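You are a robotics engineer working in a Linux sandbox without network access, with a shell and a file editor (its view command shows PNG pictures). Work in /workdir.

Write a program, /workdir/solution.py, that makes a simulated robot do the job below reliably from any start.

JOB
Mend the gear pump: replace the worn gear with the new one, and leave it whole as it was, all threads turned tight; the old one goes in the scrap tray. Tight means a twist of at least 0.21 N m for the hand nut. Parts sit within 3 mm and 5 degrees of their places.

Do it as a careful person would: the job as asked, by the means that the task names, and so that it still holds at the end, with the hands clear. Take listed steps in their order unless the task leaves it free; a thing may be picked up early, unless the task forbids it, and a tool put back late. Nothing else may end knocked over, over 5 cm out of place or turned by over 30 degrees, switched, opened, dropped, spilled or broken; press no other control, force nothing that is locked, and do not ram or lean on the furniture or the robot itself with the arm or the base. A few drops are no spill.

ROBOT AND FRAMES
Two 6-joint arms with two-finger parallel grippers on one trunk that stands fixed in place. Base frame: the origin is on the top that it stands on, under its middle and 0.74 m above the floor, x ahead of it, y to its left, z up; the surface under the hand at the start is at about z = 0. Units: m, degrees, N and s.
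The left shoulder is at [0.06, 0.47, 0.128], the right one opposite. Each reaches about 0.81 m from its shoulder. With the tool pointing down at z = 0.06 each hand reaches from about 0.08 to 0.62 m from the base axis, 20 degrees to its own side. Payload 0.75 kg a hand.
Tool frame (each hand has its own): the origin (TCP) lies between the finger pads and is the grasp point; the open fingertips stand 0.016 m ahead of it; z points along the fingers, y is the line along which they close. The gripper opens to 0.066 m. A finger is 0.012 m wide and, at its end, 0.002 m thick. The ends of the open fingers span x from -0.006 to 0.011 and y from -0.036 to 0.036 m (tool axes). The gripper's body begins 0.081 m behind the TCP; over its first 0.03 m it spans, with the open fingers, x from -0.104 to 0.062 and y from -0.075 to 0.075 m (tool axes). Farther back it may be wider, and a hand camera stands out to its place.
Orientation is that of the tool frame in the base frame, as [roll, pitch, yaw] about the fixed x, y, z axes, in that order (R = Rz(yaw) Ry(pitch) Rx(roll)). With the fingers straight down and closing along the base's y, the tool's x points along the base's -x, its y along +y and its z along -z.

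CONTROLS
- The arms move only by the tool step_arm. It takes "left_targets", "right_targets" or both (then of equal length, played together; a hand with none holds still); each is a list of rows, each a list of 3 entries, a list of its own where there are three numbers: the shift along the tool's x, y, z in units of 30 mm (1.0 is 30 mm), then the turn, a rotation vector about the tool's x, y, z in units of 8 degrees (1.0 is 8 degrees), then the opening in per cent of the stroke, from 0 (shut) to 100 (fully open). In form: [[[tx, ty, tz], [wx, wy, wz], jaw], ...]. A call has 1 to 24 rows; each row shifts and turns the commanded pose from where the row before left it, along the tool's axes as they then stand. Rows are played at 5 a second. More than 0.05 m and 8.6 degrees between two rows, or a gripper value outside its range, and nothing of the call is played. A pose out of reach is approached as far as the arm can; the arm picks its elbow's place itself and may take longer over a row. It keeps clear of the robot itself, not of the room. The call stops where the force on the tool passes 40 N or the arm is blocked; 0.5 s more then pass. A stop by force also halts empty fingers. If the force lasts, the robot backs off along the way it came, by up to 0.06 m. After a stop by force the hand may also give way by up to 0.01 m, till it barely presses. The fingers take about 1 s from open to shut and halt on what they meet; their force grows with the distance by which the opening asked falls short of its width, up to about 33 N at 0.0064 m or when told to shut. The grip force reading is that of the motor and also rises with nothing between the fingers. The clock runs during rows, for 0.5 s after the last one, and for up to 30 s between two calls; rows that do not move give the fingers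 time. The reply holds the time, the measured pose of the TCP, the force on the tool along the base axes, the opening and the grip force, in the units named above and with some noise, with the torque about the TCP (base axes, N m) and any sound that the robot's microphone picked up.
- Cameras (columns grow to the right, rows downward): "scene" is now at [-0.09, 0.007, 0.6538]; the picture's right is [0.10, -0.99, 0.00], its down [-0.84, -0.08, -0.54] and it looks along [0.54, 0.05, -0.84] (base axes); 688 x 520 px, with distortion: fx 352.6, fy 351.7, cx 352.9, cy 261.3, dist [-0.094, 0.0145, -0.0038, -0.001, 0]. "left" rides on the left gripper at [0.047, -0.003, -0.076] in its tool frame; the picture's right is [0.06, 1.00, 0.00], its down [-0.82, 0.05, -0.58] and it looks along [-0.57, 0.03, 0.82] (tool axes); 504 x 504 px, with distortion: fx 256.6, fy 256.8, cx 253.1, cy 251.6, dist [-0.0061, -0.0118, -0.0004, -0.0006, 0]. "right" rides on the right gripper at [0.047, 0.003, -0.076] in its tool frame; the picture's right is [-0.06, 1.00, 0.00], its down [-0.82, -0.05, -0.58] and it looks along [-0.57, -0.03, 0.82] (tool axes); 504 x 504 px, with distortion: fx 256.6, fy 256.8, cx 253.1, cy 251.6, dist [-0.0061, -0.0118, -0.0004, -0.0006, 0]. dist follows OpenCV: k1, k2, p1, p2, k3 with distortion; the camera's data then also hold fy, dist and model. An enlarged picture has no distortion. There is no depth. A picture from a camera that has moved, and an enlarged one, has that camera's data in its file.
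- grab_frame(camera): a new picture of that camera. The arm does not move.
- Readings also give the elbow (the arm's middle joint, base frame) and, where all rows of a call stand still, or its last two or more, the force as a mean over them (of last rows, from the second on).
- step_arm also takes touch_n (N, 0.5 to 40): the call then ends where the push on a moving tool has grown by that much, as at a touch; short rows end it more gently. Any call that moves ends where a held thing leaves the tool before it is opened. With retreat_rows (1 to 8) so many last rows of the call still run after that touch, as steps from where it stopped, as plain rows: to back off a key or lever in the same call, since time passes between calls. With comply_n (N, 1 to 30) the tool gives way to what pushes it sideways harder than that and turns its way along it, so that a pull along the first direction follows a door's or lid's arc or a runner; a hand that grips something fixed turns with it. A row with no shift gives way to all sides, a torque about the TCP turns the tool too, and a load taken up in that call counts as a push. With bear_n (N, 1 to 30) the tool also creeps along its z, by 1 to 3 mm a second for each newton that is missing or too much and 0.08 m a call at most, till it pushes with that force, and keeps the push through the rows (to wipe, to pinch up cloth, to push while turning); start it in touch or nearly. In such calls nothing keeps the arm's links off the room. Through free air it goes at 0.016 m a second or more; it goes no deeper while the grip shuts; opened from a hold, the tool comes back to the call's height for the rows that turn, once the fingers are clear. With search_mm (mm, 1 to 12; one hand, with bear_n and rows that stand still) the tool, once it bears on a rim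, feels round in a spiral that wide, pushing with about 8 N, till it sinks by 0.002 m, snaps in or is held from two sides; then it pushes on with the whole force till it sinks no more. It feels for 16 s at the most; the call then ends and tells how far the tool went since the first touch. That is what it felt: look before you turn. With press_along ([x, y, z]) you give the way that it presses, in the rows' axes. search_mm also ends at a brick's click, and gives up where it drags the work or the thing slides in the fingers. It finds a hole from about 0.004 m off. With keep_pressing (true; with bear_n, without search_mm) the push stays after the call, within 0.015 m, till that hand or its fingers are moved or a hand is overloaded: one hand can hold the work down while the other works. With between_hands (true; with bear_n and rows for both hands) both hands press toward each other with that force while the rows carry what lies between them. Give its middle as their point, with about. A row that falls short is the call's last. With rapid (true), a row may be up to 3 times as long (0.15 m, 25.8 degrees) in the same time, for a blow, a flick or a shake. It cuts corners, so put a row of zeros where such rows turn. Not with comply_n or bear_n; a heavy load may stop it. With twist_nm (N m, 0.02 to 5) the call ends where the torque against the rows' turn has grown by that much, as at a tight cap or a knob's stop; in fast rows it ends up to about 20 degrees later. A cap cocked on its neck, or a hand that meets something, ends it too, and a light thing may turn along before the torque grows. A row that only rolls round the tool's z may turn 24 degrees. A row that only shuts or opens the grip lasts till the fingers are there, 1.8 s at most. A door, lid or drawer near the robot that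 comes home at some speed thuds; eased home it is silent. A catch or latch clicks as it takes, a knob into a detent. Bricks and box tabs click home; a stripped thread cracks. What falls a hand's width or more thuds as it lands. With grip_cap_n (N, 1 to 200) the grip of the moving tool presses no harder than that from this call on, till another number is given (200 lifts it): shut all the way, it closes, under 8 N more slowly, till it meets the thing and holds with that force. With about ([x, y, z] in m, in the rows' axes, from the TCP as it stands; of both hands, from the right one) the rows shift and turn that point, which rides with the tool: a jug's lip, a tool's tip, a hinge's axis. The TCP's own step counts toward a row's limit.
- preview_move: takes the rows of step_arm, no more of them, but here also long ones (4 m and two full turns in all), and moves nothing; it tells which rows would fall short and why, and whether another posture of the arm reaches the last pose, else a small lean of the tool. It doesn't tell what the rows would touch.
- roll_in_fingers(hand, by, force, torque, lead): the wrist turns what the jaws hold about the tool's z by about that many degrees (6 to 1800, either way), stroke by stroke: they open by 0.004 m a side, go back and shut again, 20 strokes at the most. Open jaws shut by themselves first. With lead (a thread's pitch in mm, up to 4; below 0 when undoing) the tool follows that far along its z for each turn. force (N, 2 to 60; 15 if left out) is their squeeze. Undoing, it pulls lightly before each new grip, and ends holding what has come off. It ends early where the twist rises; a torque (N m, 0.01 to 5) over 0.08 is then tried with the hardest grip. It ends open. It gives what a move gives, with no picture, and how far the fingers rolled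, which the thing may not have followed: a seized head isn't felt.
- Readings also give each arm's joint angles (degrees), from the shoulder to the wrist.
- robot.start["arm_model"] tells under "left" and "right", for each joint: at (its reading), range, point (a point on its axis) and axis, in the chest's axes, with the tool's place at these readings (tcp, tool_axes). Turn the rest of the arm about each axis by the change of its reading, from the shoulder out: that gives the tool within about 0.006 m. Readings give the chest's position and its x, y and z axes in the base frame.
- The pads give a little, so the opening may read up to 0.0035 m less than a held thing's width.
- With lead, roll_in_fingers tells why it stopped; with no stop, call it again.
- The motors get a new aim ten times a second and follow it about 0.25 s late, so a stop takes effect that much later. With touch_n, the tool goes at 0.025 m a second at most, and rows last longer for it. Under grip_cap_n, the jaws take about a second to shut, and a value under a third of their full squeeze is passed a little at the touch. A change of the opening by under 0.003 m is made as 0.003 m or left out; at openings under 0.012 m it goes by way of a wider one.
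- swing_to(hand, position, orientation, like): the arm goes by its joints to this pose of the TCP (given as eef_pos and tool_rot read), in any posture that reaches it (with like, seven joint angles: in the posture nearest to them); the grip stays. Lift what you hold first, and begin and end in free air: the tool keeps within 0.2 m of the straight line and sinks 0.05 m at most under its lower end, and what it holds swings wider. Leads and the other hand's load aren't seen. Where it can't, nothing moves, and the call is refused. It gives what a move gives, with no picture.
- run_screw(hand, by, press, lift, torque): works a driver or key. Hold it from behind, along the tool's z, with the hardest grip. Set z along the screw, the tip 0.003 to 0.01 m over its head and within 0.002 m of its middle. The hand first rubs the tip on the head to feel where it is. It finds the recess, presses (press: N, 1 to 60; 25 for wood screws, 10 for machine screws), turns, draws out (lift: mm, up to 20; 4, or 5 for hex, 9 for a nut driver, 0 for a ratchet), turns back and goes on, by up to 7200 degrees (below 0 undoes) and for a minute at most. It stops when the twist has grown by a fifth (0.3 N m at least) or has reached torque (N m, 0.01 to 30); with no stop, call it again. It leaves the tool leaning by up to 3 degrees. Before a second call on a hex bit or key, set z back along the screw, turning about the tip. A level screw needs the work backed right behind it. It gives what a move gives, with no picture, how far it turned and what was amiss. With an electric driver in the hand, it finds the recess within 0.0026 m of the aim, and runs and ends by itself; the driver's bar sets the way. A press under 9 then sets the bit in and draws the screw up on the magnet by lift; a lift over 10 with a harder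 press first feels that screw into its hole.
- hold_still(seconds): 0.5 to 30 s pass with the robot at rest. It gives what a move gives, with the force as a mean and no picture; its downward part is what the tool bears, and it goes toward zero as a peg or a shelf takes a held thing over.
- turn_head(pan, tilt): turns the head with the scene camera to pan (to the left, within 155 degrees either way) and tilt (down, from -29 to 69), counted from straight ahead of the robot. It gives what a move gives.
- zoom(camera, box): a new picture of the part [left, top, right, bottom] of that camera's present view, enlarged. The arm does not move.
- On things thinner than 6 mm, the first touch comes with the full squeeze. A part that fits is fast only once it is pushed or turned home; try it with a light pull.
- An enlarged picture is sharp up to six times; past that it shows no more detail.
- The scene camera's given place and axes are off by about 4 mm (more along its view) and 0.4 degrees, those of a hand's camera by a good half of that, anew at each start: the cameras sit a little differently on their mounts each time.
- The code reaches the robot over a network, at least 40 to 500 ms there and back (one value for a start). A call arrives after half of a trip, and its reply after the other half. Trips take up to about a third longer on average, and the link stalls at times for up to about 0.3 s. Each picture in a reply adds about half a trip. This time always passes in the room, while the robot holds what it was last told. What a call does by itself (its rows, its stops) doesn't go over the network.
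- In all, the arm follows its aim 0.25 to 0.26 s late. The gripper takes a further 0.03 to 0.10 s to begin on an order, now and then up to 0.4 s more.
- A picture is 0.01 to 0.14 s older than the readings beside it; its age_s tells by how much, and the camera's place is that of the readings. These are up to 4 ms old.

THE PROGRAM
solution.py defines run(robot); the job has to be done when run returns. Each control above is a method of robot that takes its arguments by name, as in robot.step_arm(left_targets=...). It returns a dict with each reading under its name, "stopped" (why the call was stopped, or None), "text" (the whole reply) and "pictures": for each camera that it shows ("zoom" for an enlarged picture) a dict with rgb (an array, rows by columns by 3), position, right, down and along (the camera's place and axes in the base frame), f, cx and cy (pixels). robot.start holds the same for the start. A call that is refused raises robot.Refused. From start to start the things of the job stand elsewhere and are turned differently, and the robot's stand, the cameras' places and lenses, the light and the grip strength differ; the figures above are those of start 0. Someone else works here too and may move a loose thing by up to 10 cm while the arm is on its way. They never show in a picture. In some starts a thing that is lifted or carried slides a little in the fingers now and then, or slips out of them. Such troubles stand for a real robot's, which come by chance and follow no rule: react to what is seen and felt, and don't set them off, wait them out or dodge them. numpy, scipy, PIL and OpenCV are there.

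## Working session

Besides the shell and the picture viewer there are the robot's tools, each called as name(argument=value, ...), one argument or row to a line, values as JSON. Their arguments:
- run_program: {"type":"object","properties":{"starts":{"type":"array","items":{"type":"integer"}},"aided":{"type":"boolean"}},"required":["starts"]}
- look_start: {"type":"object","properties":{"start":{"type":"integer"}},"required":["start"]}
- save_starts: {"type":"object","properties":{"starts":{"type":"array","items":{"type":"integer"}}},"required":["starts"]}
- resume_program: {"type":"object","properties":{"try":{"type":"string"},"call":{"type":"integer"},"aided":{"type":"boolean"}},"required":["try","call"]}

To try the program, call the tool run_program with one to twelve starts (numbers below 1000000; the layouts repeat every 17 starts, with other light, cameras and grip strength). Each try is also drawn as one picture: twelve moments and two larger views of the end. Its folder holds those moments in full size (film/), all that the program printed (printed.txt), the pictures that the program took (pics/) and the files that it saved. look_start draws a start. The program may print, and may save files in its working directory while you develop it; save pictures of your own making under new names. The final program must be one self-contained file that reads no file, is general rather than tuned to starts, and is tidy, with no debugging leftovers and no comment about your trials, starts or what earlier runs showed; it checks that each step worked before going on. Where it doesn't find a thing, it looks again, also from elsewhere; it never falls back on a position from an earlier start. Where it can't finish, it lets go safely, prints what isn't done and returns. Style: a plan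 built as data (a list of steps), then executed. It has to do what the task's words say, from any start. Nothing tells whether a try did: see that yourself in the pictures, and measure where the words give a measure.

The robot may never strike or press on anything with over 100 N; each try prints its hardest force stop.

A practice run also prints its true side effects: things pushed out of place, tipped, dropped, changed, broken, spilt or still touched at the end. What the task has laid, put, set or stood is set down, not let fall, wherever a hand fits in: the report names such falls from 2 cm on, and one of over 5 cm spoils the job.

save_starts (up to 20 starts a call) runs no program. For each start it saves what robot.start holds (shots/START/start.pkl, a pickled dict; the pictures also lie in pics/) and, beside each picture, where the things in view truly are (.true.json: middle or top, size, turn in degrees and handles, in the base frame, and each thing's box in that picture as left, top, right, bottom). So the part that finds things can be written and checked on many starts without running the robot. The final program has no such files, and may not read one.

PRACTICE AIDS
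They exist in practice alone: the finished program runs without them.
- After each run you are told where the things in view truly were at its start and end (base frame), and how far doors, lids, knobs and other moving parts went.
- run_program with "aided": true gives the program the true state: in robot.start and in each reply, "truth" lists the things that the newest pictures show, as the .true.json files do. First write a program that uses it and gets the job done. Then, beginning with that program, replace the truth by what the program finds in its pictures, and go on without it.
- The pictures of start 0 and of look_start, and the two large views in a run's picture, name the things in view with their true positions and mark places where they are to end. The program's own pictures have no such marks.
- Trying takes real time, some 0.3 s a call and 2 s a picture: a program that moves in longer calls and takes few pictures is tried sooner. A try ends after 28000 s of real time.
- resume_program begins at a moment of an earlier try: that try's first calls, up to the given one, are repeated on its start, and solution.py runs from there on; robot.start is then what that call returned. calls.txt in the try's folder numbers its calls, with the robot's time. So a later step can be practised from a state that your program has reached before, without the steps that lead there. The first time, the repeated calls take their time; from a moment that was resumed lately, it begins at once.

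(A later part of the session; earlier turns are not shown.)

```bash
cd /workdir && cat src/10_geom.py src/20_solids.py src/25_parts.py
```

```text
from dataclasses import dataclass
from itertools import combinations

import cv2
import numpy as np
from scipy import linalg, ndimage
from scipy.spatial.transform import Rotation

MM = 1e-3
DEG = np.pi / 180


# ----------------------------------------------------------------------------
# Poses: 4 x 4 matrices. A twist is a shift followed by a rotation vector.
# ----------------------------------------------------------------------------

def make_pose(position=(0, 0, 0), axes=np.eye(3)):
    pose = np.eye(4)
    pose[:3, :3], pose[:3, 3] = axes, position
    return pose


def shift(x=0.0, y=0.0, z=0.0):
    return make_pose((x, y, z))


def from_twist(twist):
    return make_pose(twist[:3], Rotation.from_rotvec(twist[3:]).as_matrix())


def to_twist(pose):
    return np.r_[pose[:3, 3], Rotation.from_matrix(pose[:3, :3]).as_rotvec()]


def turn(x=0.0, y=0.0, z=0.0):
    return from_twist([0, 0, 0, x, y, z])


def inv(pose):
    return make_pose(-pose[:3, :3].T @ pose[:3, 3], pose[:3, :3].T)


def apply(pose, points):
    return np.asarray(points) @ pose[:3, :3].T + pose[:3, 3]


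def level(position, yaw=0.0):
    """The pose of a thing that stands upright."""
    return shift(*position) @ turn(z=yaw)


def downward(position, yaw=0.0):
    """A tool pose with the fingers down and the camera's side toward yaw."""
    return level(position, yaw) @ turn(x=np.pi)


def yaw_of(pose):
    return np.arctan2(pose[1, 0], pose[0, 0])


def tilt_of(pose):
    return np.arccos(np.clip(pose[2, 2], -1, 1))


def wrap(angle, period=2 * np.pi):
    return (angle + period / 2) % period - period / 2


def norm(vector):
    return np.linalg.norm(vector, axis=-1)


def spread(xy, z, tilt, yaw):
    """The covariance of a twist, from standard deviations in millimetres and degrees."""
    return np.diag([xy * MM, xy * MM, z * MM, tilt * DEG, tilt * DEG, yaw * DEG]) ** 2


# ----------------------------------------------------------------------------
# Solids: they give the edges to look for and tell what they hide.
# ----------------------------------------------------------------------------

def resample(corners, spacing, closed=True):
    """Evenly spaced points along a polyline, with their tangents."""
    corners = np.asarray(corners, float)
    if closed:
        corners = np.vstack([corners, corners[:1]])
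    run = np.r_[0, np.cumsum(norm(np.diff(corners, axis=0)))]
    count = max(int(run[-1] / spacing), 20 if closed else 3)
    at = (np.arange(count) + 0.5) * run[-1] / count

    def along(s):
        return np.column_stack([np.interp(s, run, column) for column in corners.T])

    tangents = along(at + 0.2 * MM) - along(at - 0.2 * MM)
    return along(at), tangents / norm(tangents)[:, None]


def lifted(flat, z):
    return np.column_stack([flat, np.full(len(flat), z)])


class Prism:
    """An upright solid on a rounded rectangle; sizes are given in mm.

    shows names its useful edges: (t)op, (h)oles, (b)ottom and the (s)ides of a cylinder.
    """

    def __init__(self, length, width, corner, z, at=(0, 0), holes=(), shows='th', spacing=2.0):
        self.core = (np.array([length, width]) / 2 - corner) * MM
        self.corner = corner * MM
        self.bottom, self.top = z[0] * MM, z[1] * MM
        self.at = np.array(at) * MM
        self.holes = [(np.array([x * MM, 0]), bore * MM / 2) for x, bore in holes]
        self.shows = shows
        self.rim = resample(self.outline() + self.at, spacing * MM)
        angles = np.linspace(0, 2 * np.pi, 48, endpoint=False)
        ring = np.column_stack([np.cos(angles), -np.sin(angles)])
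        self.hole_rims = [resample(at + radius * ring, 1.2 * MM) for at, radius in self.holes]

    def outline(self):
        arcs = []
        for quarter, signs in enumerate([(1, 1), (-1, 1), (-1, -1), (1, -1)]):
            angles = (quarter + np.linspace(0, 1, 13)) * np.pi / 2
            arcs.append(self.core * signs + self.corner * np.column_stack([np.cos(angles), np.sin(angles)]))
        return np.vstack(arcs)

    def gap(self, flat):
        """How far points lie outside the outline."""
        over = np.abs(flat - self.at) - self.core
        return norm(np.maximum(over, 0)) + np.minimum(over.max(-1), 0) - self.corner

    def edges(self, eye):
        """Points and tangents of the edges that face the eye."""
        near, far = (self.top, self.bottom) if eye[2] > self.bottom else (self.bottom, self.top)
        flat, tangents = self.rim
        found = []
        for p, t in [self.rim] * ('t' in self.shows) + self.hole_rims * ('h' in self.shows):
            found.append((lifted(p, near), lifted(t, 0)))
        if 'b' in self.shows:
            facing = ((eye[:2] - flat) * tangents[:, ::-1] * [1, -1]).sum(1) / norm(eye - lifted(flat, far))
            wide = facing * abs(near - far) > 1.5 * MM
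            found.append((lifted(flat[wide], far), lifted(tangents[wide], 0)))
        away = eye[:2] - self.at
        if 's' in self.shows and norm(away) > 2 * self.corner:
            for sign in (1, -1):
                angle = np.arctan2(away[1], away[0]) + sign * np.arccos(self.corner / norm(away))
                x, y = self.at + self.corner * np.array([np.cos(angle), np.sin(angle)])
                ends = [(x, y, self.bottom), (x, y, self.top)][::sign]
                found.append(resample(ends, 2 * MM, closed=False))
        return found

    def hides(self, points, eye, margin):
        """Which points have this solid between them and the eye."""
        rise = eye[2] - points[:, 2]
        rise = np.where(np.abs(rise) < 1e-6, 1e-6, rise)
        ends = np.sort((np.array([[self.bottom], [self.top]]) - points[:, 2]) / rise, axis=0)
        first, last = np.maximum(ends[0], 0), np.minimum(ends[1], 1)
        crossing = np.flatnonzero(last - first > 1e-4)
        parts = np.linspace(first[crossing], last[crossing], 9)[..., None]
        flat = points[crossing, :2] * (1 - parts) + eye[:2] * parts
        gap = self.gap(flat)
        for at, radius in self.holes:
            gap = np.maximum(gap, radius - norm(flat - at))
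        hidden = np.zeros(len(points), bool)
        hidden[crossing] = (gap < margin).any(0)
        return hidden


class Cog(Prism):
    """A toothed wheel; flank lists the radius and half width along a tooth."""

    def __init__(self, teeth, flank, z):
        self.teeth, self.flank = teeth, np.array(flank) * MM
        super().__init__(2 * flank[-1][0], 2 * flank[-1][0], flank[-1][0], z, spacing=1.0)

    def outline(self):
        tooth = lifted(np.vstack([self.flank * [1, -1], self.flank[::-1]]), 0)
        return np.vstack([apply(turn(z=2 * np.pi * n / self.teeth), tooth)[:, :2] for n in range(self.teeth)])


class Walls(Prism):
    """A prism that is hollow but for its thin sides."""

    def gap(self, flat):
        return np.abs(super().gap(flat) + 2 * MM) - 2 * MM


def cylinder(diameter, z, at=(0, 0), **more):
    return Prism(diameter, diameter, diameter / 2, z, at, **more)


def visible_edges(shape, pose, others=()):
    """Edge points, tangents and solid numbers of a shape.

    pose and the poses of the others, (shape, pose) pairs, are in the camera's frame.
    """
    eye = inv(pose)[:3, 3]
    found = [(p, t, np.full(len(p), n)) for n, solid in enumerate(shape) for p, t in solid.edges(eye)]
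    points, tangents, owner = (np.concatenate(column) for column in zip(*found))
    hidden = np.zeros(len(points), bool)
    for n, solid in enumerate(shape):
        own = owner == n
        hidden[own] |= solid.hides(points[own], eye, -0.15 * MM)
        hidden[~own] |= solid.hides(points[~own], eye, 0.4 * MM)
    for other, other_pose in others:
        into = inv(other_pose) @ pose
        for solid in other:
            hidden |= solid.hides(apply(into, points), apply(into, eye), 1.2 * MM)
    return points[~hidden], tangents[~hidden], owner[~hidden]


def corners_of(shape, pose):
    return apply(pose, np.vstack([lifted(s.rim[0], z) for s in shape for z in (s.bottom, s.top)]))


def clearance(points, things):
    """The least distance of each set of points from these (shape, pose) pairs."""
    least = np.full(points.shape[:-2], np.inf)
    for shape, pose in things:
        local = apply(inv(pose), points)
        for solid in shape:
            beyond = np.maximum(local[..., 2] - solid.top, solid.bottom - local[..., 2])
            least = np.minimum(least, np.maximum(solid.gap(local[..., :2]), beyond).min(-1))
    return least


# ----------------------------------------------------------------------------
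# The shapes of the things, each upright on its own origin with x along its length
# ----------------------------------------------------------------------------

STROKE = 66 * MM
TIP = 15.6 * MM  # the fingertips, ahead of the TCP

STUDS = (46, -46)
POCKETS = (15.4, -15.4)
STUD_TOP = 94.3 * MM
PUMP = ([Prism(159.6, 89.8, 1, (0, 7.4)),
         Prism(115.8, 57.5, 10.2, (7.4, 47.9), holes=[(x, 40) for x in POCKETS], shows='t', spacing=1.5),
         Prism(25, 92, 1, (16, 40), shows='')]
        + [cylinder(6, (10.3, 11.35), (x, y)) for x in (70, -70) for y in (35, -35)]
        + [cylinder(8, (48, 91), (x, 0), shows='') for x in STUDS]
        + [cylinder(6, (93.5, 94.3), (x, 0)) for x in STUDS])
PLATE_HOLES = [(x, 9.55) for x in STUDS] + [(x, 13.3) for x in POCKETS]
WEAR_PLATE = [Prism(113.85, 47.85, 10, (0, 8), holes=PLATE_HOLES, spacing=1.5)]
BEARING_PLATE = [Prism(113.9, 50.95, 10, (0, 10), holes=PLATE_HOLES, spacing=1.5)]
COVER = [Prism(113.4, 53.5, 9.9, (0, 9), holes=[(x, 10) for x in STUDS], spacing=1.5),
         Prism(42, 22, 3, (9, 21), shows='')]
NUT = [cylinder(28.6, (0, 17.2), holes=[(0, 8.4)], spacing=1.2)]
GEAR = [Cog(10, [(10.75, 1.85), (13.6, 2.16), (15.8, 1.81), (17.7, 0.67)], (8, 32.4)),
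        cylinder(12, (32.4, 48.4), shows=''), cylinder(9, (48.5, 50))]
TRAY = [Walls(129, 109.6, 9.5, (0, 35), spacing=3)]
ROBOT_POST = [cylinder(110, (0, 700))]
ARM_FOOT = [cylinder(220, (0, 15)), cylinder(150, (15, 150))]


class Fingers:
    """The outline of the fingers as the hand's camera sees it, in the tool's frame."""

    INNER_ROOT, TIP_BACK, TIP_FRONT = (-17.44, 4.56, -30), (-1.06, 0, 15.37), (8.94, 0, 15.33)
    TIP_OUTER, OUTER_ROOT = (8.94, 1.69, 15.33), (13.93, 12.94, -10)
    SHADOW = [(-28.3, 7.6, -60), TIP_BACK, TIP_FRONT, TIP_OUTER, (15.9, 17.4, -20),
              (15.9, 90, -20), (-28.3, 90, -60)]

    def __init__(self, opening):
        self.half = opening / 2 - 0.07 * MM

    def place(self, corners, side):
        return (np.array(corners) * MM + [0, self.half, 0]) * [1, side, 1]

    def edges(self, eye):
        lines = [(self.INNER_ROOT, self.TIP_BACK), (self.TIP_BACK, self.TIP_FRONT),
                 (self.TIP_OUTER, self.OUTER_ROOT)]
        return [resample(self.place(line, side), MM, closed=False) for line in lines for side in (1, -1)]

    def hides(self, points, eye, margin):
        return np.zeros(len(points), bool)


def hand_points(opening):
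    """Points on the outside of the fingers and the gripper's body, in the tool's frame."""
    fingers = [(x, side * y, TIP - rise) for rise in np.arange(0, 91, 10) * MM for side in (1, -1)
               for x in (-1 * MM - 0.36 * rise, 4 * MM, 9 * MM + 0.2 * rise)
               for y in (opening / 2, opening / 2 + 2 * MM + 0.45 * rise)]
    body = [(x, y, -0.081) for x in np.linspace(-0.104, 0.062, 9) for y in np.linspace(-0.075, 0.075, 7)]
    return np.array(fingers + body)
```

```bash
cd /workdir && cat src/30_view.py src/40_arm.py
```

```text
# ----------------------------------------------------------------------------
# Pictures, and fitting shapes to their edges
# ----------------------------------------------------------------------------

class View:
    """A picture with its lens. pose is the camera's place in the base frame."""

    def __init__(self, picture, mat=np.zeros(3)):
        self.mat = mat
        self.rgb = cv2.GaussianBlur(np.asarray(picture['rgb'], np.float32), (0, 0), 0.7)
        self.focal = np.array([picture['f'], picture.get('fy', picture['f'])])
        self.centre = np.array([picture['cx'], picture['cy']])
        self.dist = np.asarray(picture.get('dist', np.zeros(5)), float)
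        self.size = np.array(self.rgb.shape[1::-1])
        axes = np.column_stack([picture['right'], picture['down'], picture['along']])
        self.pose = make_pose(picture['position'], Rotation.from_matrix(axes).as_matrix())
        self.blocked = np.zeros(self.rgb.shape[:2], np.uint8)

    def project(self, points):
        """Pixels of points given in the camera's frame."""
        depth = np.maximum(points[..., 2], 1e-3)
        x, y = np.clip(points[..., 0] / depth, -1.4, 1.4), np.clip(points[..., 1] / depth, -1.4, 1.4)
        k1, k2, p1, p2, k3 = self.dist
        r2 = x * x + y * y
        gain = 1 + r2 * (k1 + r2 * (k2 + r2 * k3))
        bent = np.stack([x * gain + 2 * p1 * x * y + p2 * (r2 + 2 * x * x),
                         y * gain + 2 * p2 * x * y + p1 * (r2 + 2 * y * y)], -1)
        return bent * self.focal + self.centre

    def pixels_of(self, points):
        """Pixels of points given in the base frame."""
        return self.project(apply(inv(self.pose), points))

    def shows(self, pixels, border=4):
        inside = ((pixels >= border) & (pixels <= self.size - 1 - border)).all(-1)
        index = np.clip(np.rint(pixels), 0, self.size - 1).astype(int)
        return inside & (self.blocked[index[..., 1], index[..., 0]] == 0)

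    def colours(self, pixels):
        return cv2.remap(self.rgb, pixels.astype(np.float32), None, cv2.INTER_LINEAR,
                         borderMode=cv2.BORDER_REPLICATE)

    def tints_at(self, points):
        """Warmth, greenness and brightness beyond the mat's for a table of points; NaN where unseen."""
        pixels = self.pixels_of(points)
        red, green, blue = np.moveaxis(np.log(self.colours(pixels) + 4), -1, 0)
        tints = np.stack([red - blue, green - (red + blue) / 2, (red + green + blue) / 3], -1)
        return np.where(self.shows(pixels)[..., None], tints - self.mat, np.nan)

    def steps_across(self, pixels, normals, reach):
        """Offsets and strengths of the colour steps along each normal."""
        offsets = np.arange(-reach - 1, reach + 1.01, 0.5)
        strips = self.colours(pixels[:, None] + offsets[:, None] * normals[:, None])
        slope = ndimage.gaussian_filter1d(norm(strips[:, 2:] - strips[:, :-2]), 0.8, axis=1)
        left, middle, right = slope[:, :-2], slope[:, 1:-1], slope[:, 2:]
        beside = ndimage.maximum_filter1d(middle, 13, axis=1)
        peak = (middle > left) & (middle >= right) & (middle > 3.5) & (middle > 0.25 * beside)
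        refined = 0.25 * (left - right) / np.minimum(left - 2 * middle + right, -1e-6)
        return offsets[2:-2] + np.where(peak, refined, 0), np.where(peak, middle, 0)


@dataclass
class Fit:
    pose: np.ndarray         # of the shape, in the camera's frame
    support: float           # share of its visible edges that were found
    count: int               # number of edge points found
    information: np.ndarray  # inverse covariance of a twist in the shape's frame


def edge_pixels(view, pose, points, tangents):
    """Where edge points appear, and the edges' normals there."""
    pixels = view.project(apply(pose, points))
    ahead = view.project(apply(pose, points + tangents * 0.1 * MM)) - pixels
    return pixels, ahead[:, ::-1] * [-1, 1] / np.maximum(norm(ahead), 1e-9)[:, None]


def fit_edges(view, shape, guess, doubt, others=(), reaches=(8, 5, 3, 2, 1.5), start=None, glare=0.001):
    """Moves a shape from its guessed pose in the camera's frame onto the picture's edges.

    doubt is the guess's covariance; glare is by how many pixels all edges may seem to swell.
    reaches are in pixels, or in steps of 0.3 mm where the picture is finer than the shapes are true.
    """
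    pose, swell = guess if start is None else start, 0.0
    prior = linalg.block_diag(np.linalg.inv(doubt), glare ** -2)
    nudges = [from_twist(row) for row in np.eye(6) * 1e-5]
    coarseness = max(1, view.focal[0] / norm(pose[:3, 3]) * 0.3 * MM)
    for reach in np.multiply(reaches, coarseness):
        points, tangents, _ = visible_edges(shape, pose, others)
        shown = view.shows(view.project(apply(pose, points)))
        if shown.sum() < 12:
            return Fit(guess, 0.0, 0, np.zeros((6, 6)))
        points = points[shown]
        pixels, normals = edge_pixels(view, pose, points, tangents[shown])
        offsets, strength = view.steps_across(pixels, normals, int(reach) + 3)
        merit = strength / (strength + 12)

        def travel(to):
            return ((view.project(apply(to, points)) - pixels) * normals).sum(1)

        slopes = np.column_stack([travel(pose @ nudge) * 1e5 for nudge in nudges] + [np.ones(len(points))])
        each = np.arange(len(points))
        for width in (reach * 0.8, reach * 0.6, reach * 0.45):
            misses = offsets - travel(pose)[:, None] - swell
            liking = merit * np.exp(-0.5 * (misses / width) ** 2)
            best = liking.argmax(1)
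            miss, weight = misses[each, best], liking[each, best] / width ** 2
            information = slopes.T @ (slopes * weight[:, None])
            pull = slopes.T @ (weight * miss) - prior @ np.r_[to_twist(inv(guess) @ pose), swell]
            step = np.linalg.solve(information + prior, pull)
            pose, swell = pose @ from_twist(step[:6]), swell + step[6]
    found = (np.abs(miss) < 0.6 * reach) & (weight > 0)
    return Fit(pose, found.mean(), int(found.sum()), information[:6, :6])


def best_alignment(view, shape, guesses, reach, others=()):
    """The guess that meets the most edges when slid at its height by up to reach pixels, and where to."""
    soft = cv2.GaussianBlur(view.rgb, (0, 0), 1.0)
    across, down = cv2.Sobel(soft, -1, 1, 0) / 8, cv2.Sobel(soft, -1, 0, 1) / 8
    maps = []
    for angle in np.arange(8) * np.pi / 8:
        c, s = np.float32(np.cos(angle)), np.float32(np.sin(angle))
        step = np.maximum(norm(across * c + down * s) - 1.5 * norm(down * c - across * s), 0)
        step = np.where(view.blocked, 0, step / (step + 8))
        maps.append(np.pad(cv2.GaussianBlur(cv2.dilate(step, np.ones((3, 3))), (0, 0), 1.0), reach))
    ranked = []
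    for guess in guesses:
        points, tangents, _ = visible_edges(shape, guess, others)
        pixels, normals = edge_pixels(view, guess, points, tangents)
        inside = ((pixels >= 0) & (pixels <= view.size - 1)).all(1)
        ways = np.rint(np.arctan2(normals[:, 1], normals[:, 0]) * 8 / np.pi).astype(int) % 8
        score = np.zeros((2 * reach + 1, 2 * reach + 1), np.float32)
        for (u, v), way in zip(np.rint(pixels[inside]).astype(int), ways[inside]):
            score += maps[way][v:v + 2 * reach + 1, u:u + 2 * reach + 1]
        slide = np.array(cv2.minMaxLoc(score)[3]) - reach
        middle = apply(guess, points).mean(0) if len(points) else guess[:3, 3]
        ray, up = middle + np.r_[slide / view.focal * middle[2], 0], view.pose[2, :3]
        slid = shift(*ray * (middle @ up) / (ray @ up) - middle) @ guess
        ranked.append((score.max() / (inside.sum() + 10), guess, slid))
    return max(ranked, key=lambda entry: entry[0])[1:]


def find_shape(view, shape, guesses, slack, doubt, others=(), **options):
    """Fits a shape that is within slack, sideways, of one of these poses of the base frame."""
    guesses = [inv(view.pose) @ guess for guess in guesses]
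    reach = int(np.clip(slack * view.focal[0] / guesses[0][2, 3], 4, 110))
    guess, start = best_alignment(view, shape, guesses, reach, others)
    if reach > 20:
        up = start[:3, :3].T @ view.pose[2, :3]
        start = best_alignment(view, shape, [start @ turn(*up * k * DEG) for k in (0, -2, 2)], 12, others)[1]
    return fit_edges(view, shape, guess, doubt, others, start=start, **options)


# ----------------------------------------------------------------------------
# Colours, each told by how it differs from the mat in the same camera
# ----------------------------------------------------------------------------

@dataclass
class Colour:
    warmth: float
    green: float
    darkest: float
    brightest: float
    play: float

    def likeness(self, tints):
        warmth, green, brightness = np.moveaxis(tints, -1, 0)
        shade = brightness - np.clip(brightness, self.darkest, self.brightest)
        off = ((warmth - self.warmth) ** 2 + 3 * (green - self.green) ** 2) / self.play ** 2 + (shade / 0.15) ** 2
        return np.nan_to_num(np.exp(-0.5 * off))


MAT = Colour(0, 0, -0.5, 0.5, 0.1)
BLACK = Colour(0.28, -0.02, -2.0, -0.35, 0.11)
STEEL = Colour(0.33, -0.01, -0.1, 1.2, 0.11)
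WHITE = Colour(0.31, 0, 0.15, 1.2, 0.11)
BRONZE = Colour(0.93, 0.09, -0.2, 0.7, 0.2)
BRASS = Colour(0.56, 0.04, -0.3, 0.8, 0.11)
BROWN = Colour(0.65, -0.02, -1.4, -0.4, 0.14)
PAPER = Colour(0.33, 0, 0.45, 2, 0.15)
RED = Colour(1.12, -0.41, -0.6, 0.3, 0.3)

CELL = 3 * MM
AREA = np.stack(np.meshgrid(np.arange(-0.09, 0.6, CELL), np.arange(-0.12, 0.63, CELL), indexing='ij'), -1)


def tints_over(view, height):
    """The colours of the left arm's area, as if all that is seen lay at this height."""
    return view.tints_at(np.dstack([AREA, np.full(AREA.shape[:2], height)]))


def covered(points):
    """The cells of the area that lie between these points."""
    cells = np.rint((points[:, :2] - AREA[0, 0]) / CELL).astype(np.int32)[:, ::-1]
    return cv2.fillConvexPoly(np.zeros(AREA.shape[:2], np.uint8), cv2.convexHull(cells.copy()), 1) > 0


def value_at(table, points):
    """Looks points up in a table over the area."""
    cells = (points[..., :2] - AREA[0, 0]) / CELL
    return ndimage.map_coordinates(table, np.moveaxis(cells, -1, 0), order=0, mode='nearest')


def mat_tint(view):
    """The colour of the mat, which is the largest and bluest thing in view."""
    tints = tints_over(view, 0).reshape(-1, 3)
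    tints = tints[np.isfinite(tints[:, 0])]
    return np.median(tints[np.abs(tints[:, 0] - np.percentile(tints[:, 0], 20)) < 0.1], axis=0)


def patches(view, colour, size, height):
    """The places and strengths of patches with this colour and size, the clearest first."""
    likeness = colour.likeness(tints_over(view, height))
    middle, around = (ndimage.gaussian_filter(likeness, size / CELL * part) for part in (0.3, 0.7))
    score = middle - around
    peaks = (score == ndimage.maximum_filter(score, int(size / CELL))) & (score > 0.06)
    order = np.argsort(-score[peaks])
    return list(zip(AREA[peaks][order], score[peaks][order]))


# ----------------------------------------------------------------------------
# The arm: its readings are corrected by what its camera sees, and its commands
# lead each joint by that joint's friction.
# ----------------------------------------------------------------------------

JOINTS = [0, 1, 3, 4, 5, 6]
JOINT_STIFFNESS = 200  # N m per radian
WRIST_END = 165 * DEG


class Trouble(Exception):
    """A step did not come out as it should."""


class Arm:
    def __init__(self, robot):
        self.robot = robot
        model = robot.start['arm_model']['left']
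        chest = make_pose(robot.start['chest position'], np.transpose(robot.start['chest axes']))
        self.pivots = apply(chest, model['point'])[JOINTS]
        axes = np.array(model['axis'])[JOINTS] @ chest[:3, :3].T
        self.axes = axes / norm(axes)[:, None]
        self.model_angles = np.array(model['at'])[JOINTS] * DEG
        self.ranges = np.array(model['range'])[JOINTS] * DEG
        tool_axes = Rotation.from_matrix(np.transpose(model['tool_axes'])).as_matrix()
        self.model_pose = chest @ make_pose(model['tcp'], tool_axes)
        self.sightings = []
        self.usual_leads = np.array([[-0.25, -1.6, -0.65, -0.25, -0.35, -0.3],
                                     [0.25, 0.05, 0.05, 0.3, 0.3, 0.3]]) * DEG
        self.leads = self.usual_leads.copy()
        self.load = 0.0
        self.rows = []
        self.note(robot.start)
        self.jaw = min(self.opening, STROKE)
        self.anchor()

    def note(self, reply):
        self.reply = reply
        axes = Rotation.from_euler('xyz', reply['left_tool_rot'], degrees=True).as_matrix()
        self.reading = make_pose(reply['left_eef_pos'], axes)
        self.angles = np.array(reply['left_joint angles'])[JOINTS] * DEG
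        self.opening = reply['left_opening']
        self.pull = -reply['left_contact_force'][2]
        self.torque = reply['left_moment'][2]

    def chain(self, angles):
        """The tool's pose at these joint angles, and the twist that each joint gives it."""
        moved, lines = np.eye(4), []
        for pivot, axis, angle in zip(self.pivots, self.axes, angles - self.model_angles):
            lines.append((apply(moved, pivot), moved[:3, :3] @ axis))
            moved = moved @ shift(*pivot) @ turn(*axis * angle) @ shift(*-pivot)
        pose = moved @ self.model_pose
        pivots, axes = map(np.array, zip(*lines))
        pivots, axes = apply(inv(pose), pivots), axes @ pose[:3, :3]
        return pose, np.hstack([np.cross(pivots, axes), axes]).T

    def angles_for(self, reading):
        """The joint angles, near the present ones, at which the tool would read like this."""
        angles = self.angles
        goal = self.chain(angles)[0] @ inv(self.reading) @ reading
        for _ in range(25):
            pose, jacobian = self.chain(angles)
            step = np.linalg.lstsq(jacobian, to_twist(inv(pose) @ goal), rcond=1e-4)[0]
            angles = angles + step / max(1, np.abs(step).max() / 0.35)
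            if np.abs(step).max() < 1e-5:
                break
        return wrap(angles)

    def error_at(self, angles):
        """The twist from the read to the true tool pose in this posture, with its covariance."""
        jacobian = self.chain(angles)[1]
        information, pull = np.eye(6) / (3 * DEG) ** 2, np.zeros(6)
        apart = [norm((angles - posture) * [0.6, 1, 1, 1, 1, 0.3]) + 0.05 * abs(load - self.load)
                 for posture, load, _, _ in self.sightings]
        for rank, index in enumerate(np.argsort(apart)[:8]):
            offsets, certainty = self.sightings[index][2:]
            drift = (0.03 * DEG + 0.01 * apart[index]) ** 2 * (1 + rank)
            weight = np.linalg.solve(np.eye(6) + certainty * drift, certainty)
            information, pull = information + weight, pull + weight @ offsets
        covariance = np.linalg.inv(information)
        return jacobian @ covariance @ pull, jacobian @ covariance @ jacobian.T

    def learn(self, reading, true_pose, information):
        """Keeps a sighting of the tool's true pose as offsets of the joints."""
        angles = self.angles_for(reading)
        jacobian = self.chain(angles)[1]
        offsets = np.linalg.solve(jacobian, to_twist(inv(reading) @ true_pose))
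        self.sightings.append((angles, self.load, offsets, jacobian.T @ information @ jacobian))

    @property
    def pose(self):
        """Where the tool truly is."""
        return self.reading @ from_twist(self.error_at(self.angles)[0])

    def reading_for(self, pose):
        reading = pose
        for _ in range(2):
            reading = pose @ inv(from_twist(self.error_at(self.angles_for(reading))[0]))
        return reading

    def reaches(self, pose):
        angles = self.angles_for(pose)
        margin = np.minimum(angles - self.ranges[:, 0], self.ranges[:, 1] - angles).min()
        return (margin > 6 * DEG and norm(self.chain(angles)[0][:3, 3] - pose[:3, 3]) < 5 * MM
                and norm(pose[:2, 3] - self.pivots[0, :2]) > 0.14)

    def led(self, reading, angles, urge=0):
        """The command for this reading, as each joint is urged on (1), back (-1) or not at all."""
        pose, jacobian = self.chain(angles)
        rest = self.leads.mean(0)
        lead = rest + np.abs(urge) * (np.where(urge > 0, self.leads[1], self.leads[0]) - rest)
        lead[:3] += pose[2, :3] @ jacobian[:3, :3] * self.load / JOINT_STIFFNESS
        return reading @ from_twist(jacobian @ lead)

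    def anchor(self):
        """Gives the arm a command that is exactly known, which a stop leaves it without."""
        self.command, rest = self.reading, self.led(self.reading, self.angles)
        self.note(self.robot.swing_to(
            hand='left', position=rest[:3, 3].tolist(), like=self.reply['left_joint angles'],
            orientation=Rotation.from_matrix(rest[:3, :3]).as_euler('xyz', degrees=True).tolist()))
        self.command = rest

    def queue(self, pose, pace=25 * MM, roll=0.0, turn_pace=8 * DEG):
        """Adds rows that go straight to this command, rolling by about that angle."""
        start = self.command
        way, change = pose[:3, 3] - start[:3, 3], inv(start) @ pose
        roll += wrap(np.arctan2(change[1, 0] - change[0, 1], change[0, 0] + change[1, 1]) - roll)
        lean = to_twist(change @ turn(z=-roll))[3:]
        count = np.ceil(max(norm(way) / pace, np.hypot(norm(lean), roll) / turn_pace, 1))
        for part in np.arange(1, count + 1) / count:
            pose = shift(*way * part) @ start @ turn(*lean * part) @ turn(z=roll * part)
            step = to_twist(inv(self.command) @ pose).round(9)
            self.rows.append([(step[:3] / 0.03).tolist(), (step[3:] / (8 * DEG)).tolist(),
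                              float(np.clip(100 * self.jaw / STROKE, 0, 100))])
            self.command = pose

    def queue_rest(self, pose=None):
        """Adds a row after which the arm pushes no way where it is, or once it is in this pose."""
        self.queue(self.led(self.reading, self.angles) if pose is None else self.led(*self.aim(pose)[:2]))

    def queue_jaw(self, width):
        self.jaw = width
        self.queue(self.command)
        self.queue(self.command)

    def queue_roll(self, angle, pace=None):
        self.queue(self.command @ turn(z=angle), roll=angle, turn_pace=pace or 23.8 * DEG)

    def play(self, **options):
        """Plays the queued rows. Tells whether all were played; only an asked-for stop may end them."""
        rows, self.rows = self.rows, []
        for first in range(0, len(rows), 24):
            self.note(self.robot.step_arm(left_targets=rows[first:first + 24], **options))
            stop = self.reply['stopped']
            if stop:
                self.anchor()
                if 'asked' not in stop:
                    raise Trouble(stop)
                return False
        return True

    def aim(self, pose):
        """The reading and joint angles for a true pose, and the roll that leads there."""
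        goal = self.reading_for(pose)
        angles = self.angles_for(goal)
        if (angles < self.ranges[:, 0]).any() or (angles > self.ranges[:, 1]).any():
            raise Trouble('a pose is out of reach')
        return goal, angles, (angles - self.angles) @ [1, 0, 0, 0, 0, -1]

    def left_over(self, goal):
        twist = to_twist(inv(self.reading) @ goal)
        if norm(twist[:3]) > 20 * MM or norm(twist[3:]) > 6 * DEG:
            raise Trouble('the arm fell short of a pose')
        return twist

    def push(self, pose, pace=25 * MM, **options):
        """One straight move to a true pose; it may end in touch with something."""
        goal, angles, roll = self.aim(pose)
        urge = np.clip((angles - self.angles) / (0.15 * DEG), -1, 1)
        if norm(goal[:3, 3] - self.reading[:3, 3]) > pace:
            self.queue(self.led(self.reading, self.angles, urge))
        self.queue(self.led(goal, angles, urge), pace, roll)
        return self.play(**options)

    def move(self, pose, pace=25 * MM):
        """One straight move through free air. What is left over refines the leads."""
        goal, angles, _ = self.aim(pose)
        urge = np.clip((angles - self.angles) / (0.15 * DEG), -1, 1)
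        self.push(pose, pace)
        left_over = np.linalg.solve(self.chain(self.angles)[1], self.left_over(goal))
        self.leads += 0.4 * np.clip(left_over, -0.3 * DEG, 0.3 * DEG) * np.array([1 - urge, 1 + urge]) / 2
        self.leads = np.clip(self.leads, self.usual_leads - 0.8 * DEG, self.usual_leads + 0.8 * DEG)

    def travel(self, pose, height):
        """Up to this height, across and down to within a few mm of a true pose."""
        goal, angles, roll = self.aim(pose)
        rise, drop = (max(height - end[2, 3], 0) for end in (self.pose, pose))
        self.queue(shift(z=rise) @ self.led(self.reading, self.angles))
        self.queue(self.command)
        if abs(roll) > 40 * DEG:
            ahead = np.clip(roll, self.angles[5] - WRIST_END, self.angles[5] + WRIST_END)
            self.queue_roll(ahead)
            roll -= ahead
        end = self.led(goal, angles)
        self.queue(shift(z=drop) @ end, 30 * MM, roll)
        self.queue(self.command)
        self.queue(end)
        self.play()
        self.left_over(goal)

    def miss(self, pose, ahead):
        """How far a point ahead of the TCP is from where this pose has it: sideways, up, tilted, turned."""
        off = to_twist(inv(pose @ shift(z=ahead)) @ self.pose @ shift(z=ahead))
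        return np.array([norm(off[:2]), abs(off[2]), norm(off[3:5]), abs(off[5])])

    def settle(self, pose, within, tries=5, ahead=TIP):
        """Corrects until the tool is within so many mm and degrees of the pose."""
        for _ in range(tries):
            if (self.miss(pose, ahead) < np.multiply(within, [MM, MM, DEG, DEG])).all():
                return
            self.move(pose, 12 * MM)
```

```bash
cd /workdir && cat src/50_eye.py src/55_things.py src/60_bench.py
```

```text
# ----------------------------------------------------------------------------
# The hand's camera
# ----------------------------------------------------------------------------

def adjoint(pose):
    """Carries twists from a frame with this pose into the frame that the pose is given in."""
    axes = pose[:3, :3]
    return np.block([[axes, np.cross(pose[:3, 3], axes.T).T], [np.zeros((3, 3)), axes]])


def box_around(view, points, margin, least):
    """A box with the picture's proportions that holds these points of the base frame."""
    pixels = np.clip(view.pixels_of(points), 0, view.size)
    low, high = pixels.min(0) - margin, pixels.max(0) + margin
    size = view.size * np.clip(((high - low) / view.size).max(), least, 0.98)
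    corner = np.clip((low + high - size) / 2, 0, view.size - size)
    return [int(value) for value in np.r_[corner, corner + size]]


class HandCamera:
    DESIGN_PLACE = np.array([47.0, -2.9, -75.8]) * MM

    def __init__(self, robot, arm):
        self.robot, self.arm = robot, arm
        self.lens = View(robot.start['pictures']['left'])
        self.mount = make_pose(self.DESIGN_PLACE, (inv(arm.reading) @ self.lens.pose)[:3, :3])
        self.stated_mount = self.mount
        self.mat = np.zeros(3)
        self.stated_error = (self.lens.pose - arm.reading @ self.mount)[:3, 3]

    def look(self, at=None):
        """A picture, enlarged on these points of the base frame if any are given."""
        if at is None:
            view = View(self.robot.grab_frame(camera='left')['pictures']['left'], self.mat)
        else:
            self.lens.pose = self.arm.pose @ self.mount
            box = box_around(self.lens, at, 14, 0.25)
            view = View(self.robot.zoom(camera='left', box=box)['pictures']['zoom'], self.mat)
        self.arm.reading = shift(*-self.stated_error) @ view.pose @ inv(self.stated_mount)
        view.pose = self.arm.pose @ self.mount
        fingers = Fingers(self.arm.opening)
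        for side in (1, -1):
            outline = resample(fingers.place(fingers.SHADOW, side), MM)[0]
            cv2.fillPoly(view.blocked, [np.rint(view.project(apply(inv(self.mount), outline))).astype(np.int32)], 1)
        view.blocked = cv2.dilate(view.blocked, np.ones((9, 9)))
        return view

    def calibrate(self):
        """Finds the camera's true place on the hand from the outline of the open fingers."""
        fingers = [Fingers(self.arm.opening)]
        ends = np.vstack([points for points, _ in fingers[0].edges(None)])
        view = self.look(apply(self.arm.pose, np.vstack([ends * 1.2, ends + [0.01, 0, 0]])))
        view.blocked[:] = 0
        guess = inv(self.stated_mount)
        start = best_alignment(view, fingers, [shift(z=z * MM) @ guess for z in range(-10, 11, 2)], 45)[1]
        fit = fit_edges(view, fingers, guess, spread(3, 3, 0.15, 0.15), reaches=(5, 3, 2, 1.5, 1), start=start)
        if fit.support > 0.85:
            self.mount = inv(fit.pose)
        return fit.support > 0.85

    def doubt(self, pose):
        """The covariance of where a thing that truly has this pose will appear."""
        into_thing = adjoint(inv(pose) @ self.arm.pose)
        doubt = 4 * self.arm.error_at(self.arm.angles)[1] + spread(0.5, 0.5, 0.15, 0.15)
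        return into_thing @ doubt @ into_thing.T

    def adopt(self, view, pump_pose, fit):
        """Corrects the arm's readings by where the pump appears in this picture."""
        view.pose = pump_pose @ inv(fit.pose)
        tool = view.pose @ inv(self.mount)
        into_pump = adjoint(inv(pump_pose) @ tool)
        self.arm.learn(self.arm.reading, tool, into_pump.T @ fit.information @ into_pump / 4)


# ----------------------------------------------------------------------------
# The loose things
# ----------------------------------------------------------------------------

PITCH = 1.25 * MM
THREAD = 8 * MM  # how far a nut rises until it is off its thread
TRAY_FLOOR = 4 * MM


@dataclass(eq=False)
class Thing:
    shape: list
    colour: Colour
    size: float                # of its patch of colour
    period: float              # the turn after which it looks the same; 0 if it is round
    hold: tuple                # how far behind its middle the TCP goes, and how high the fingertips
    width: float = 0.0         # between the fingers
    weight: float = 0.0
    entry: float = 0.0         # how far over its home it first meets the pump
    home: np.ndarray = None    # in the pump's frame
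    pose: np.ndarray = None    # as last known, in the base frame

    @property
    def height(self):
        return max(solid.top for solid in self.shape)

    @property
    def is_plate(self):
        return self.period == np.pi and self.home is not None

    @property
    def jaw(self):
        """The opening with which to reach round it."""
        return STROKE if self.is_plate else self.width + (14 if self.period else 7) * MM

    def facing(self, pose, yaw):
        """Of the poses that look just like this one, that which is turned nearest to yaw."""
        off = wrap(yaw - yaw_of(pose))
        return pose @ turn(z=np.round(off / self.period) * self.period if self.period else off)

    def grasp(self, pose, yaw):
        """The tool's pose on this thing as it stands so, with the camera's side toward about yaw."""
        if self.is_plate:
            yaw = yaw_of(self.facing(pose, yaw))
        return downward(apply(pose, [0, 0, self.hold[1]]), yaw) @ shift(x=-self.hold[0], z=-TIP)

    def footprint(self):
        """Points under it and under the open fingers round it, in its own frame."""
        rim = lifted(self.shape[0].rim[0][::4], 0)
        fingers = [(x, side * (self.jaw / 2 + 7 * MM), 0) for x in (-8 * MM, 8 * MM) for side in (1, -1)]
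        return np.vstack([rim, rim * [1, 0, 1], fingers])

    def turned(self, pose):
        """This pose at all turns that look different."""
        return [pose @ turn(z=yaw - self.period / 2) for yaw in np.arange(0, self.period or DEG, 4.5 * DEG)]


def loose_things():
    def nut(x):
        return Thing(NUT, BLACK, 0.029, 0, (0, 9 * MM), 28.4 * MM, 0.4, STUD_TOP - 0.075, shift(x * MM, 0, 0.075))

    def plate(shape, colour, width, weight, z):
        return Thing(shape, colour, 0.06, np.pi, (3.5 * MM, 2 * MM), width * MM, weight, STUD_TOP - z, shift(z=z))

    def gear(colour):
        return Thing(GEAR, colour, 0.036, 36 * DEG, (3.5 * MM, 35.5 * MM), 12 * MM, 1.2, 25 * MM)

    return {'left nut': nut(STUDS[0]), 'right nut': nut(STUDS[1]),
            'cover': plate(COVER, STEEL, 53.8, 4.3, 0.066),
            'bearing plate': plate(BEARING_PLATE, BRONZE, 50.8, 4.5, 0.056),
            'wear plate': plate(WEAR_PLATE, WHITE, 47.9, 0.6, 0.048),
            'drive gear': gear(STEEL), 'worn gear': gear(BROWN), 'new gear': gear(BRASS),
            'tray': Thing(TRAY, RED, 0.11, np.pi, (0, 40 * MM), 12 * MM)}


# ----------------------------------------------------------------------------
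# The bench: what is known of the things, and the ways to look for them
# ----------------------------------------------------------------------------

EASY_YAW = 75 * DEG  # here the gripper's long back points away from the leaflet
LEAFLET_LEAN = 0.3


class Bench:
    def __init__(self, robot, arm):
        self.robot, self.arm = robot, arm
        self.eye = HandCamera(robot, arm)
        self.scene = View(robot.start['pictures']['scene'])
        self.things = loose_things()
        self.pump = None
        self.leaflet_gap = None  # over the area: how far it is to the foot of the leaflet
        self.held = None
        self.grip = None  # the held thing's pose in the tool's frame

    def solids(self, but=None):
        """The shape and pose of all that is known."""
        if self.held:
            self.held.pose = self.arm.pose @ self.grip
        return [(thing.shape, thing.pose) for thing in self.things.values()
                if thing is not but and thing.pose is not None] + [(PUMP, self.pump)] * (but is not PUMP)

    def hiding(self, view, but):
        return [(shape, inv(view.pose) @ pose) for shape, pose in self.solids(but)]

    def room_for(self, tool, jaw, but):
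        """How far the hand stays from all that is known."""
        robot = [(ROBOT_POST, np.eye(4)), (ARM_FOOT, shift(*self.arm.pivots[0, :2]))]
        hand = apply(tool, hand_points(jaw))
        leaflet = value_at(self.leaflet_gap, hand) + LEAFLET_LEAN * hand[:, 2] - 10 * MM
        return min(clearance(hand, self.solids(but) + robot), leaflet.min())

    def in_pump(self, thing):
        """Whether the thing is on its studs or in its pocket, or right over them."""
        return (thing.home is not None and thing.pose is not None
                and norm((self.pump @ thing.home - thing.pose)[:2, 3]) < 6 * MM)

    def raised(self, thing):
        return (thing.pose - self.pump @ thing.home)[2, 3]

    def is_seated(self, thing):
        """Whether the thing rests in its place; a nut, on its thread."""
        return (self.in_pump(thing) and tilt_of(thing.pose) < 3 * DEG
                and self.raised(thing) < 1.5 * MM + THREAD * (thing.shape is NUT))

    def is_aside(self, thing):
        under = corners_of(thing.shape, thing.pose) * [1, 1, 0]
        return clearance(under, [(PUMP[:1], self.pump)]) > 0

    def is_in_tray(self, thing):
        tray = self.things['tray']
        return tray.pose is not None and (np.abs((inv(tray.pose) @ thing.pose)[:2, 3]) < tray.shape[0].core).all()

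    def travel(self, tool):
        """Takes the tool there, high enough for what it holds to pass over the pump."""
        lowest = apply(self.arm.pose, [0, 0, TIP])[2]
        if self.held:
            lowest = min(lowest, corners_of(self.held.shape, self.arm.pose @ self.grip)[:, 2].min())
        near = norm((tool - self.arm.pose)[:2, 3]) < 12 * MM and abs(self.arm.aim(tool)[2]) < 20 * DEG
        self.arm.travel(tool, 0 if near else STUD_TOP + 18 * MM + self.arm.pose[2, 3] - lowest)

    def best_grasp(self, thing, pose):
        """The tool's pose on a thing that lies so, by room for the hand and ease for the wrist."""
        def cost(tool):
            room = min(self.room_for(tool, thing.jaw, thing), 6 * MM) / MM
            return (wrap(yaw_of(tool) - EASY_YAW) / (60 * DEG)) ** 2 - room

        for tool in sorted((thing.grasp(pose, yaw) for yaw in np.arange(0, 360, 15) * DEG), key=cost):
            if self.arm.reaches(tool):
                return tool
        raise Trouble('a thing is out of reach')

    # Pictures of the whole area

    def face_the_work(self):
        way = np.r_[AREA.mean((0, 1)), 0] - self.scene.pose[:3, 3]
        self.robot.turn_head(pan=np.arctan2(way[1], way[0]) / DEG, tilt=np.arctan2(-way[2], norm(way[:2])) / DEG)
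        self.scene = View(self.robot.grab_frame(camera='scene')['pictures']['scene'])
        self.scene.mat = mat_tint(self.scene)
        paper = ndimage.binary_closing(PAPER.likeness(tints_over(self.scene, 0)) > 0.4, iterations=2)
        labels = ndimage.label(paper)[0]
        sheet = labels == np.bincount(labels[paper], minlength=2)[1:].argmax() + 1
        sheet = covered(AREA[sheet]) if sheet.sum() > 1200 else AREA[..., 0] > AREA[..., 0].max() - CELL
        self.leaflet_gap = (ndimage.distance_transform_edt(~sheet) - ndimage.distance_transform_edt(sheet)) * CELL

    def overview(self):
        box = box_around(self.scene, lifted(AREA[15:-45:20, 30:-20:20].reshape(-1, 2), 0), 0, 0.2)
        return View(self.robot.zoom(camera='scene', box=box)['pictures']['zoom'], self.scene.mat)

    def lookouts(self, near):
        """Pictures of the area from one place after another."""
        yield self.overview()
        for aside in [(0, 0), (0.07, 0.1), (0.07, -0.1), (-0.1, -0.1), (0, 0.18)]:
            tool = downward((*near + aside, 0.22), np.pi / 2)
            if self.arm.reaches(tool) and value_at(self.leaflet_gap, tool[None, :3, 3])[0] > 0.06:
                self.travel(tool)
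                view = self.eye.look()
                view.mat = mat_tint(view)
                yield view
                yield self.overview()

    def spot_on(self, bare, thing):
        """The bare place nearest to the pump, on its near side, that has room for a thing and the fingers."""
        room = ndimage.distance_transform_edt(np.pad(bare, 1))[1:-1, 1:-1] * CELL
        places = AREA[::2, ::2].reshape(-1, 2)
        places = places[(places[:, 0] < self.pump[0, 3] + 0.03) & (norm(places - self.arm.pivots[0, :2]) > 0.2)]
        options = []
        for yaw in np.array([90, 60, 120, 30, 150] if thing.is_plate else [90]) * DEG:
            least = value_at(room, places[:, None] + apply(turn(z=yaw), thing.footprint())[:, :2]).min(1)
            cost = norm(places - self.pump[:2, 3]) - 8 * np.minimum(least, 20 * MM) + 0.02 * abs(yaw - np.pi / 2)
            options += [(cost[n], *places[n], yaw) for n in np.flatnonzero(least > 5 * MM)]
        for _, x, y, yaw in sorted(options):
            tool = thing.grasp(level((x, y, 0), yaw), yaw)
            if self.room_for(tool, thing.jaw, thing) > 10 * MM and self.arm.reaches(tool):
                return level((x, y, 0), yaw)

    def free_spot(self, thing):
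        """A pose on the bare mat for a thing, which leaves room for the plates that are still to come off."""
        bare = ndimage.median_filter(MAT.likeness(tints_over(self.overview(), 0)), 3) > 0.25
        for shape, pose in self.solids(thing):
            bare &= ~covered(corners_of(shape, pose))
        plates = [other for other in self.things.values() if other.is_plate and self.in_pump(other)]
        for plate in [] if thing.is_plate else plates:
            spot = self.spot_on(bare, plate)
            if spot is not None:
                bare &= ~covered(apply(spot, plate.footprint()))
        spot = self.spot_on(bare, thing)
        if spot is None:
            raise Trouble('there is no free place on the mat')
        return spot

    # The pump

    def whole_pump(self):
        stack = [Prism(113.5, 53.5, 10, (66, 75)), Prism(113.5, 48, 10, (48, 66), shows=''),
                 Prism(42, 22, 3, (75, 87), shows='')]
        return PUMP + stack + [cylinder(28.6, (75, 92.3), (x, 0)) for x in STUDS]

    def pump_in(self, view):
        """The closed pump's pose, going by its two nuts; None if this picture does not show it."""
        shape, fits = self.whole_pump(), []
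        nuts = [place for place, _ in patches(view, BLACK, 0.029, 0.087)[:20]]
        for one, other in combinations(nuts, 2):
            way = (one - other) * np.sign(one[1] - other[1] or 1)
            if abs(norm(way) - (STUDS[0] - STUDS[1]) * MM) < 9 * MM:
                guess = level((*(one + other) / 2, 0), np.arctan2(way[1], way[0]))
                fits.append(find_shape(view, shape, [guess @ turn(z=k * DEG) for k in (0, -3, 3)], 8 * MM,
                                       spread(8, 0.1, 0.3, 4), reaches=(3, 2, 1.5, 1.5)))
        best = max(fits, key=lambda fit: fit.support * (fit.count > 100), default=None)
        if best and best.support > 0.7 and best.count > 100:
            pose = view.pose @ best.pose
            return level((*pose[:2, 3], 0), yaw_of(pose))

    def first_bearings(self):
        """Looks at the closed pump from above. Tells whether it was there."""
        view = self.eye.look()
        self.eye.mat = mat_tint(view)
        guesses = [self.pump @ turn(z=k * DEG) for k in range(-9, 10, 3)]
        fit = find_shape(view, self.whole_pump(), guesses, 0.04, spread(20, 20, 5, 5),
                         reaches=(8, 8, 5, 5, 3, 2, 1.5))
        if fit.support > 0.8:
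            self.eye.adopt(view, self.pump, fit)
        return fit.support > 0.8

    def take_bearings(self):
        """Corrects the arm's readings by a picture of the pump, if enough of it shows."""
        view = self.eye.look(corners_of(PUMP, self.pump))
        fit = fit_edges(view, PUMP, inv(view.pose) @ self.pump, self.eye.doubt(self.pump), self.hiding(view, PUMP))
        if fit.support > 0.7 and fit.count > 12:
            self.eye.adopt(view, self.pump, fit)

    # Single things, through the hand's camera

    def shows_colour(self, view, thing, pose):
        face = thing.shape[0]
        tints = view.tints_at(apply(pose, lifted(face.rim[0] * 0.62, face.top))[None])[0]
        tints = tints[np.isfinite(tints[:, 0])]
        return len(tints) > 5 and np.percentile(thing.colour.likeness(tints), 70) > 0.3

    def recognise(self, thing, guesses, slack, doubt):
        """Looks for the thing within slack of these poses, and notes its pose if it is there."""
        around = np.vstack([corners_of(thing.shape, guess)[::4] for guess in guesses])
        view = self.eye.look(np.vstack([around + [x, y, 0] for x in (slack, -slack) for y in (slack, -slack)]))
        fit = find_shape(view, thing.shape, guesses, slack, doubt, self.hiding(view, thing), glare=0.7)
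        found = fit.support > 0.72 and fit.count > 25 and self.shows_colour(view, thing, view.pose @ fit.pose)
        if found:
            thing.pose = view.pose @ fit.pose
        return found

    def seen_in_pump(self, thing):
        """Measures how far a thing stands over its home; the hand is above it."""
        self.take_bearings()
        home = self.pump @ thing.home
        for heights in ([max(self.raised(thing), 0)], np.arange(0, thing.entry + 3 * MM, 3 * MM)):
            guesses = [shift(z=z) @ home for z in heights]
            if thing.shape is GEAR:
                guesses = [pose for guess in guesses for pose in thing.turned(guess)]
            if self.recognise(thing, guesses, 2 * MM, spread(0.5, 3, 1.5, 3)):
                return True
        return False

    def seen_near(self, thing, guesses, slack):
        doubt = spread(slack / MM, 4, 1.5, 5)
        return self.recognise(thing, guesses, slack, doubt)

    def seen_again(self, thing):
        return self.seen_in_pump(thing) if self.in_pump(thing) else self.seen_near(thing, [thing.pose], 5 * MM)

    def hover_over(self, thing, pose):
        """Takes the hand to where its camera has a good view of a thing that stands so."""
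        if not self.held:
            self.arm.jaw = thing.jaw
        tool = shift(z=thing.height - thing.hold[1] + (0.11 if self.held else 0.04)) @ self.best_grasp(thing, pose)
        for _ in range(10):
            if self.room_for(tool, STROKE, self.held) > 10 * MM:
                return self.travel(tool)
            tool = shift(z=10 * MM) @ tool
        raise Trouble('there is no room for the hand')

    def inspect(self, thing, place, yaw):
        """Looks for a thing that rests on the mat at about this place."""
        pose = level((*place, 0), yaw)
        self.hover_over(thing, pose)
        return self.seen_near(thing, thing.turned(pose), 16 * MM)

    def unexplained(self, view, thing, near):
        """The places of patches in this picture that may be the thing, the likeliest first."""
        height = thing.shape[0].top * 0.8
        found = patches(view, thing.colour, thing.size, height)
        found.sort(key=lambda patch: -patch[1] / (1 + (norm(patch[0] - near) / 0.2) ** 2))
        places = np.array([place for place, _ in found]).reshape(-1, 2)
        taken = value_at(self.leaflet_gap, places) < 10 * MM
        for shape, pose in self.solids(thing):
            for solid in shape:
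                taken |= solid.hides(apply(inv(pose), lifted(places, height)), (inv(pose) @ view.pose)[:3, 3], 0)
        return [place for place in places[~taken] if norm(place - near) < 0.32
                and self.arm.reaches(downward((*place, 0.06), EASY_YAW))]

    def locate(self, thing):
        """Ends with the hand over the thing and its pose freshly measured."""
        near, yaw = self.pump[:2, 3], yaw_of(self.pump)
        if self.in_pump(thing):
            self.hover_over(thing, self.pump @ thing.home @ shift(z=min(self.raised(thing), thing.entry)))
            if self.seen_in_pump(thing):
                return
        elif thing.pose is not None:
            near, yaw = thing.pose[:2, 3], yaw_of(thing.pose)
            if self.inspect(thing, near, yaw):
                return
        thing.pose, tried = None, []
        for view in self.lookouts(near):
            for place in self.unexplained(view, thing, near)[:2]:
                if all(norm(place - earlier) > 10 * MM for earlier in tried):
                    tried.append(place)
                    if self.inspect(thing, place, yaw):
                        return
        raise Trouble('a part is nowhere to be seen')

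    def check_grip(self):
        """Measures how the held thing sits in the fingers."""
        thing = self.held
        if abs(self.arm.opening - thing.width) > 4 * MM:
            raise Trouble('the fingers hold nothing')
        tool, pivot = self.arm.pose, shift(z=TIP - 4 * MM)
        slides = [tool @ pivot @ turn(y=pitch * DEG) @ shift(z=z * MM) @ inv(pivot) @ self.grip
                  for pitch in range(-28, 29, 7) for z in (-3, 0, 3, 6)]
        if not (self.recognise(thing, [tool @ self.grip], 3 * MM, spread(1.5, 1, 2 if thing.period else 0.2, 3))
                or self.recognise(thing, slides, 10 * MM, spread(6, 2, 4, 3))):
            raise Trouble('the held part is not where it should be')
        self.grip = inv(self.arm.pose) @ thing.pose
```

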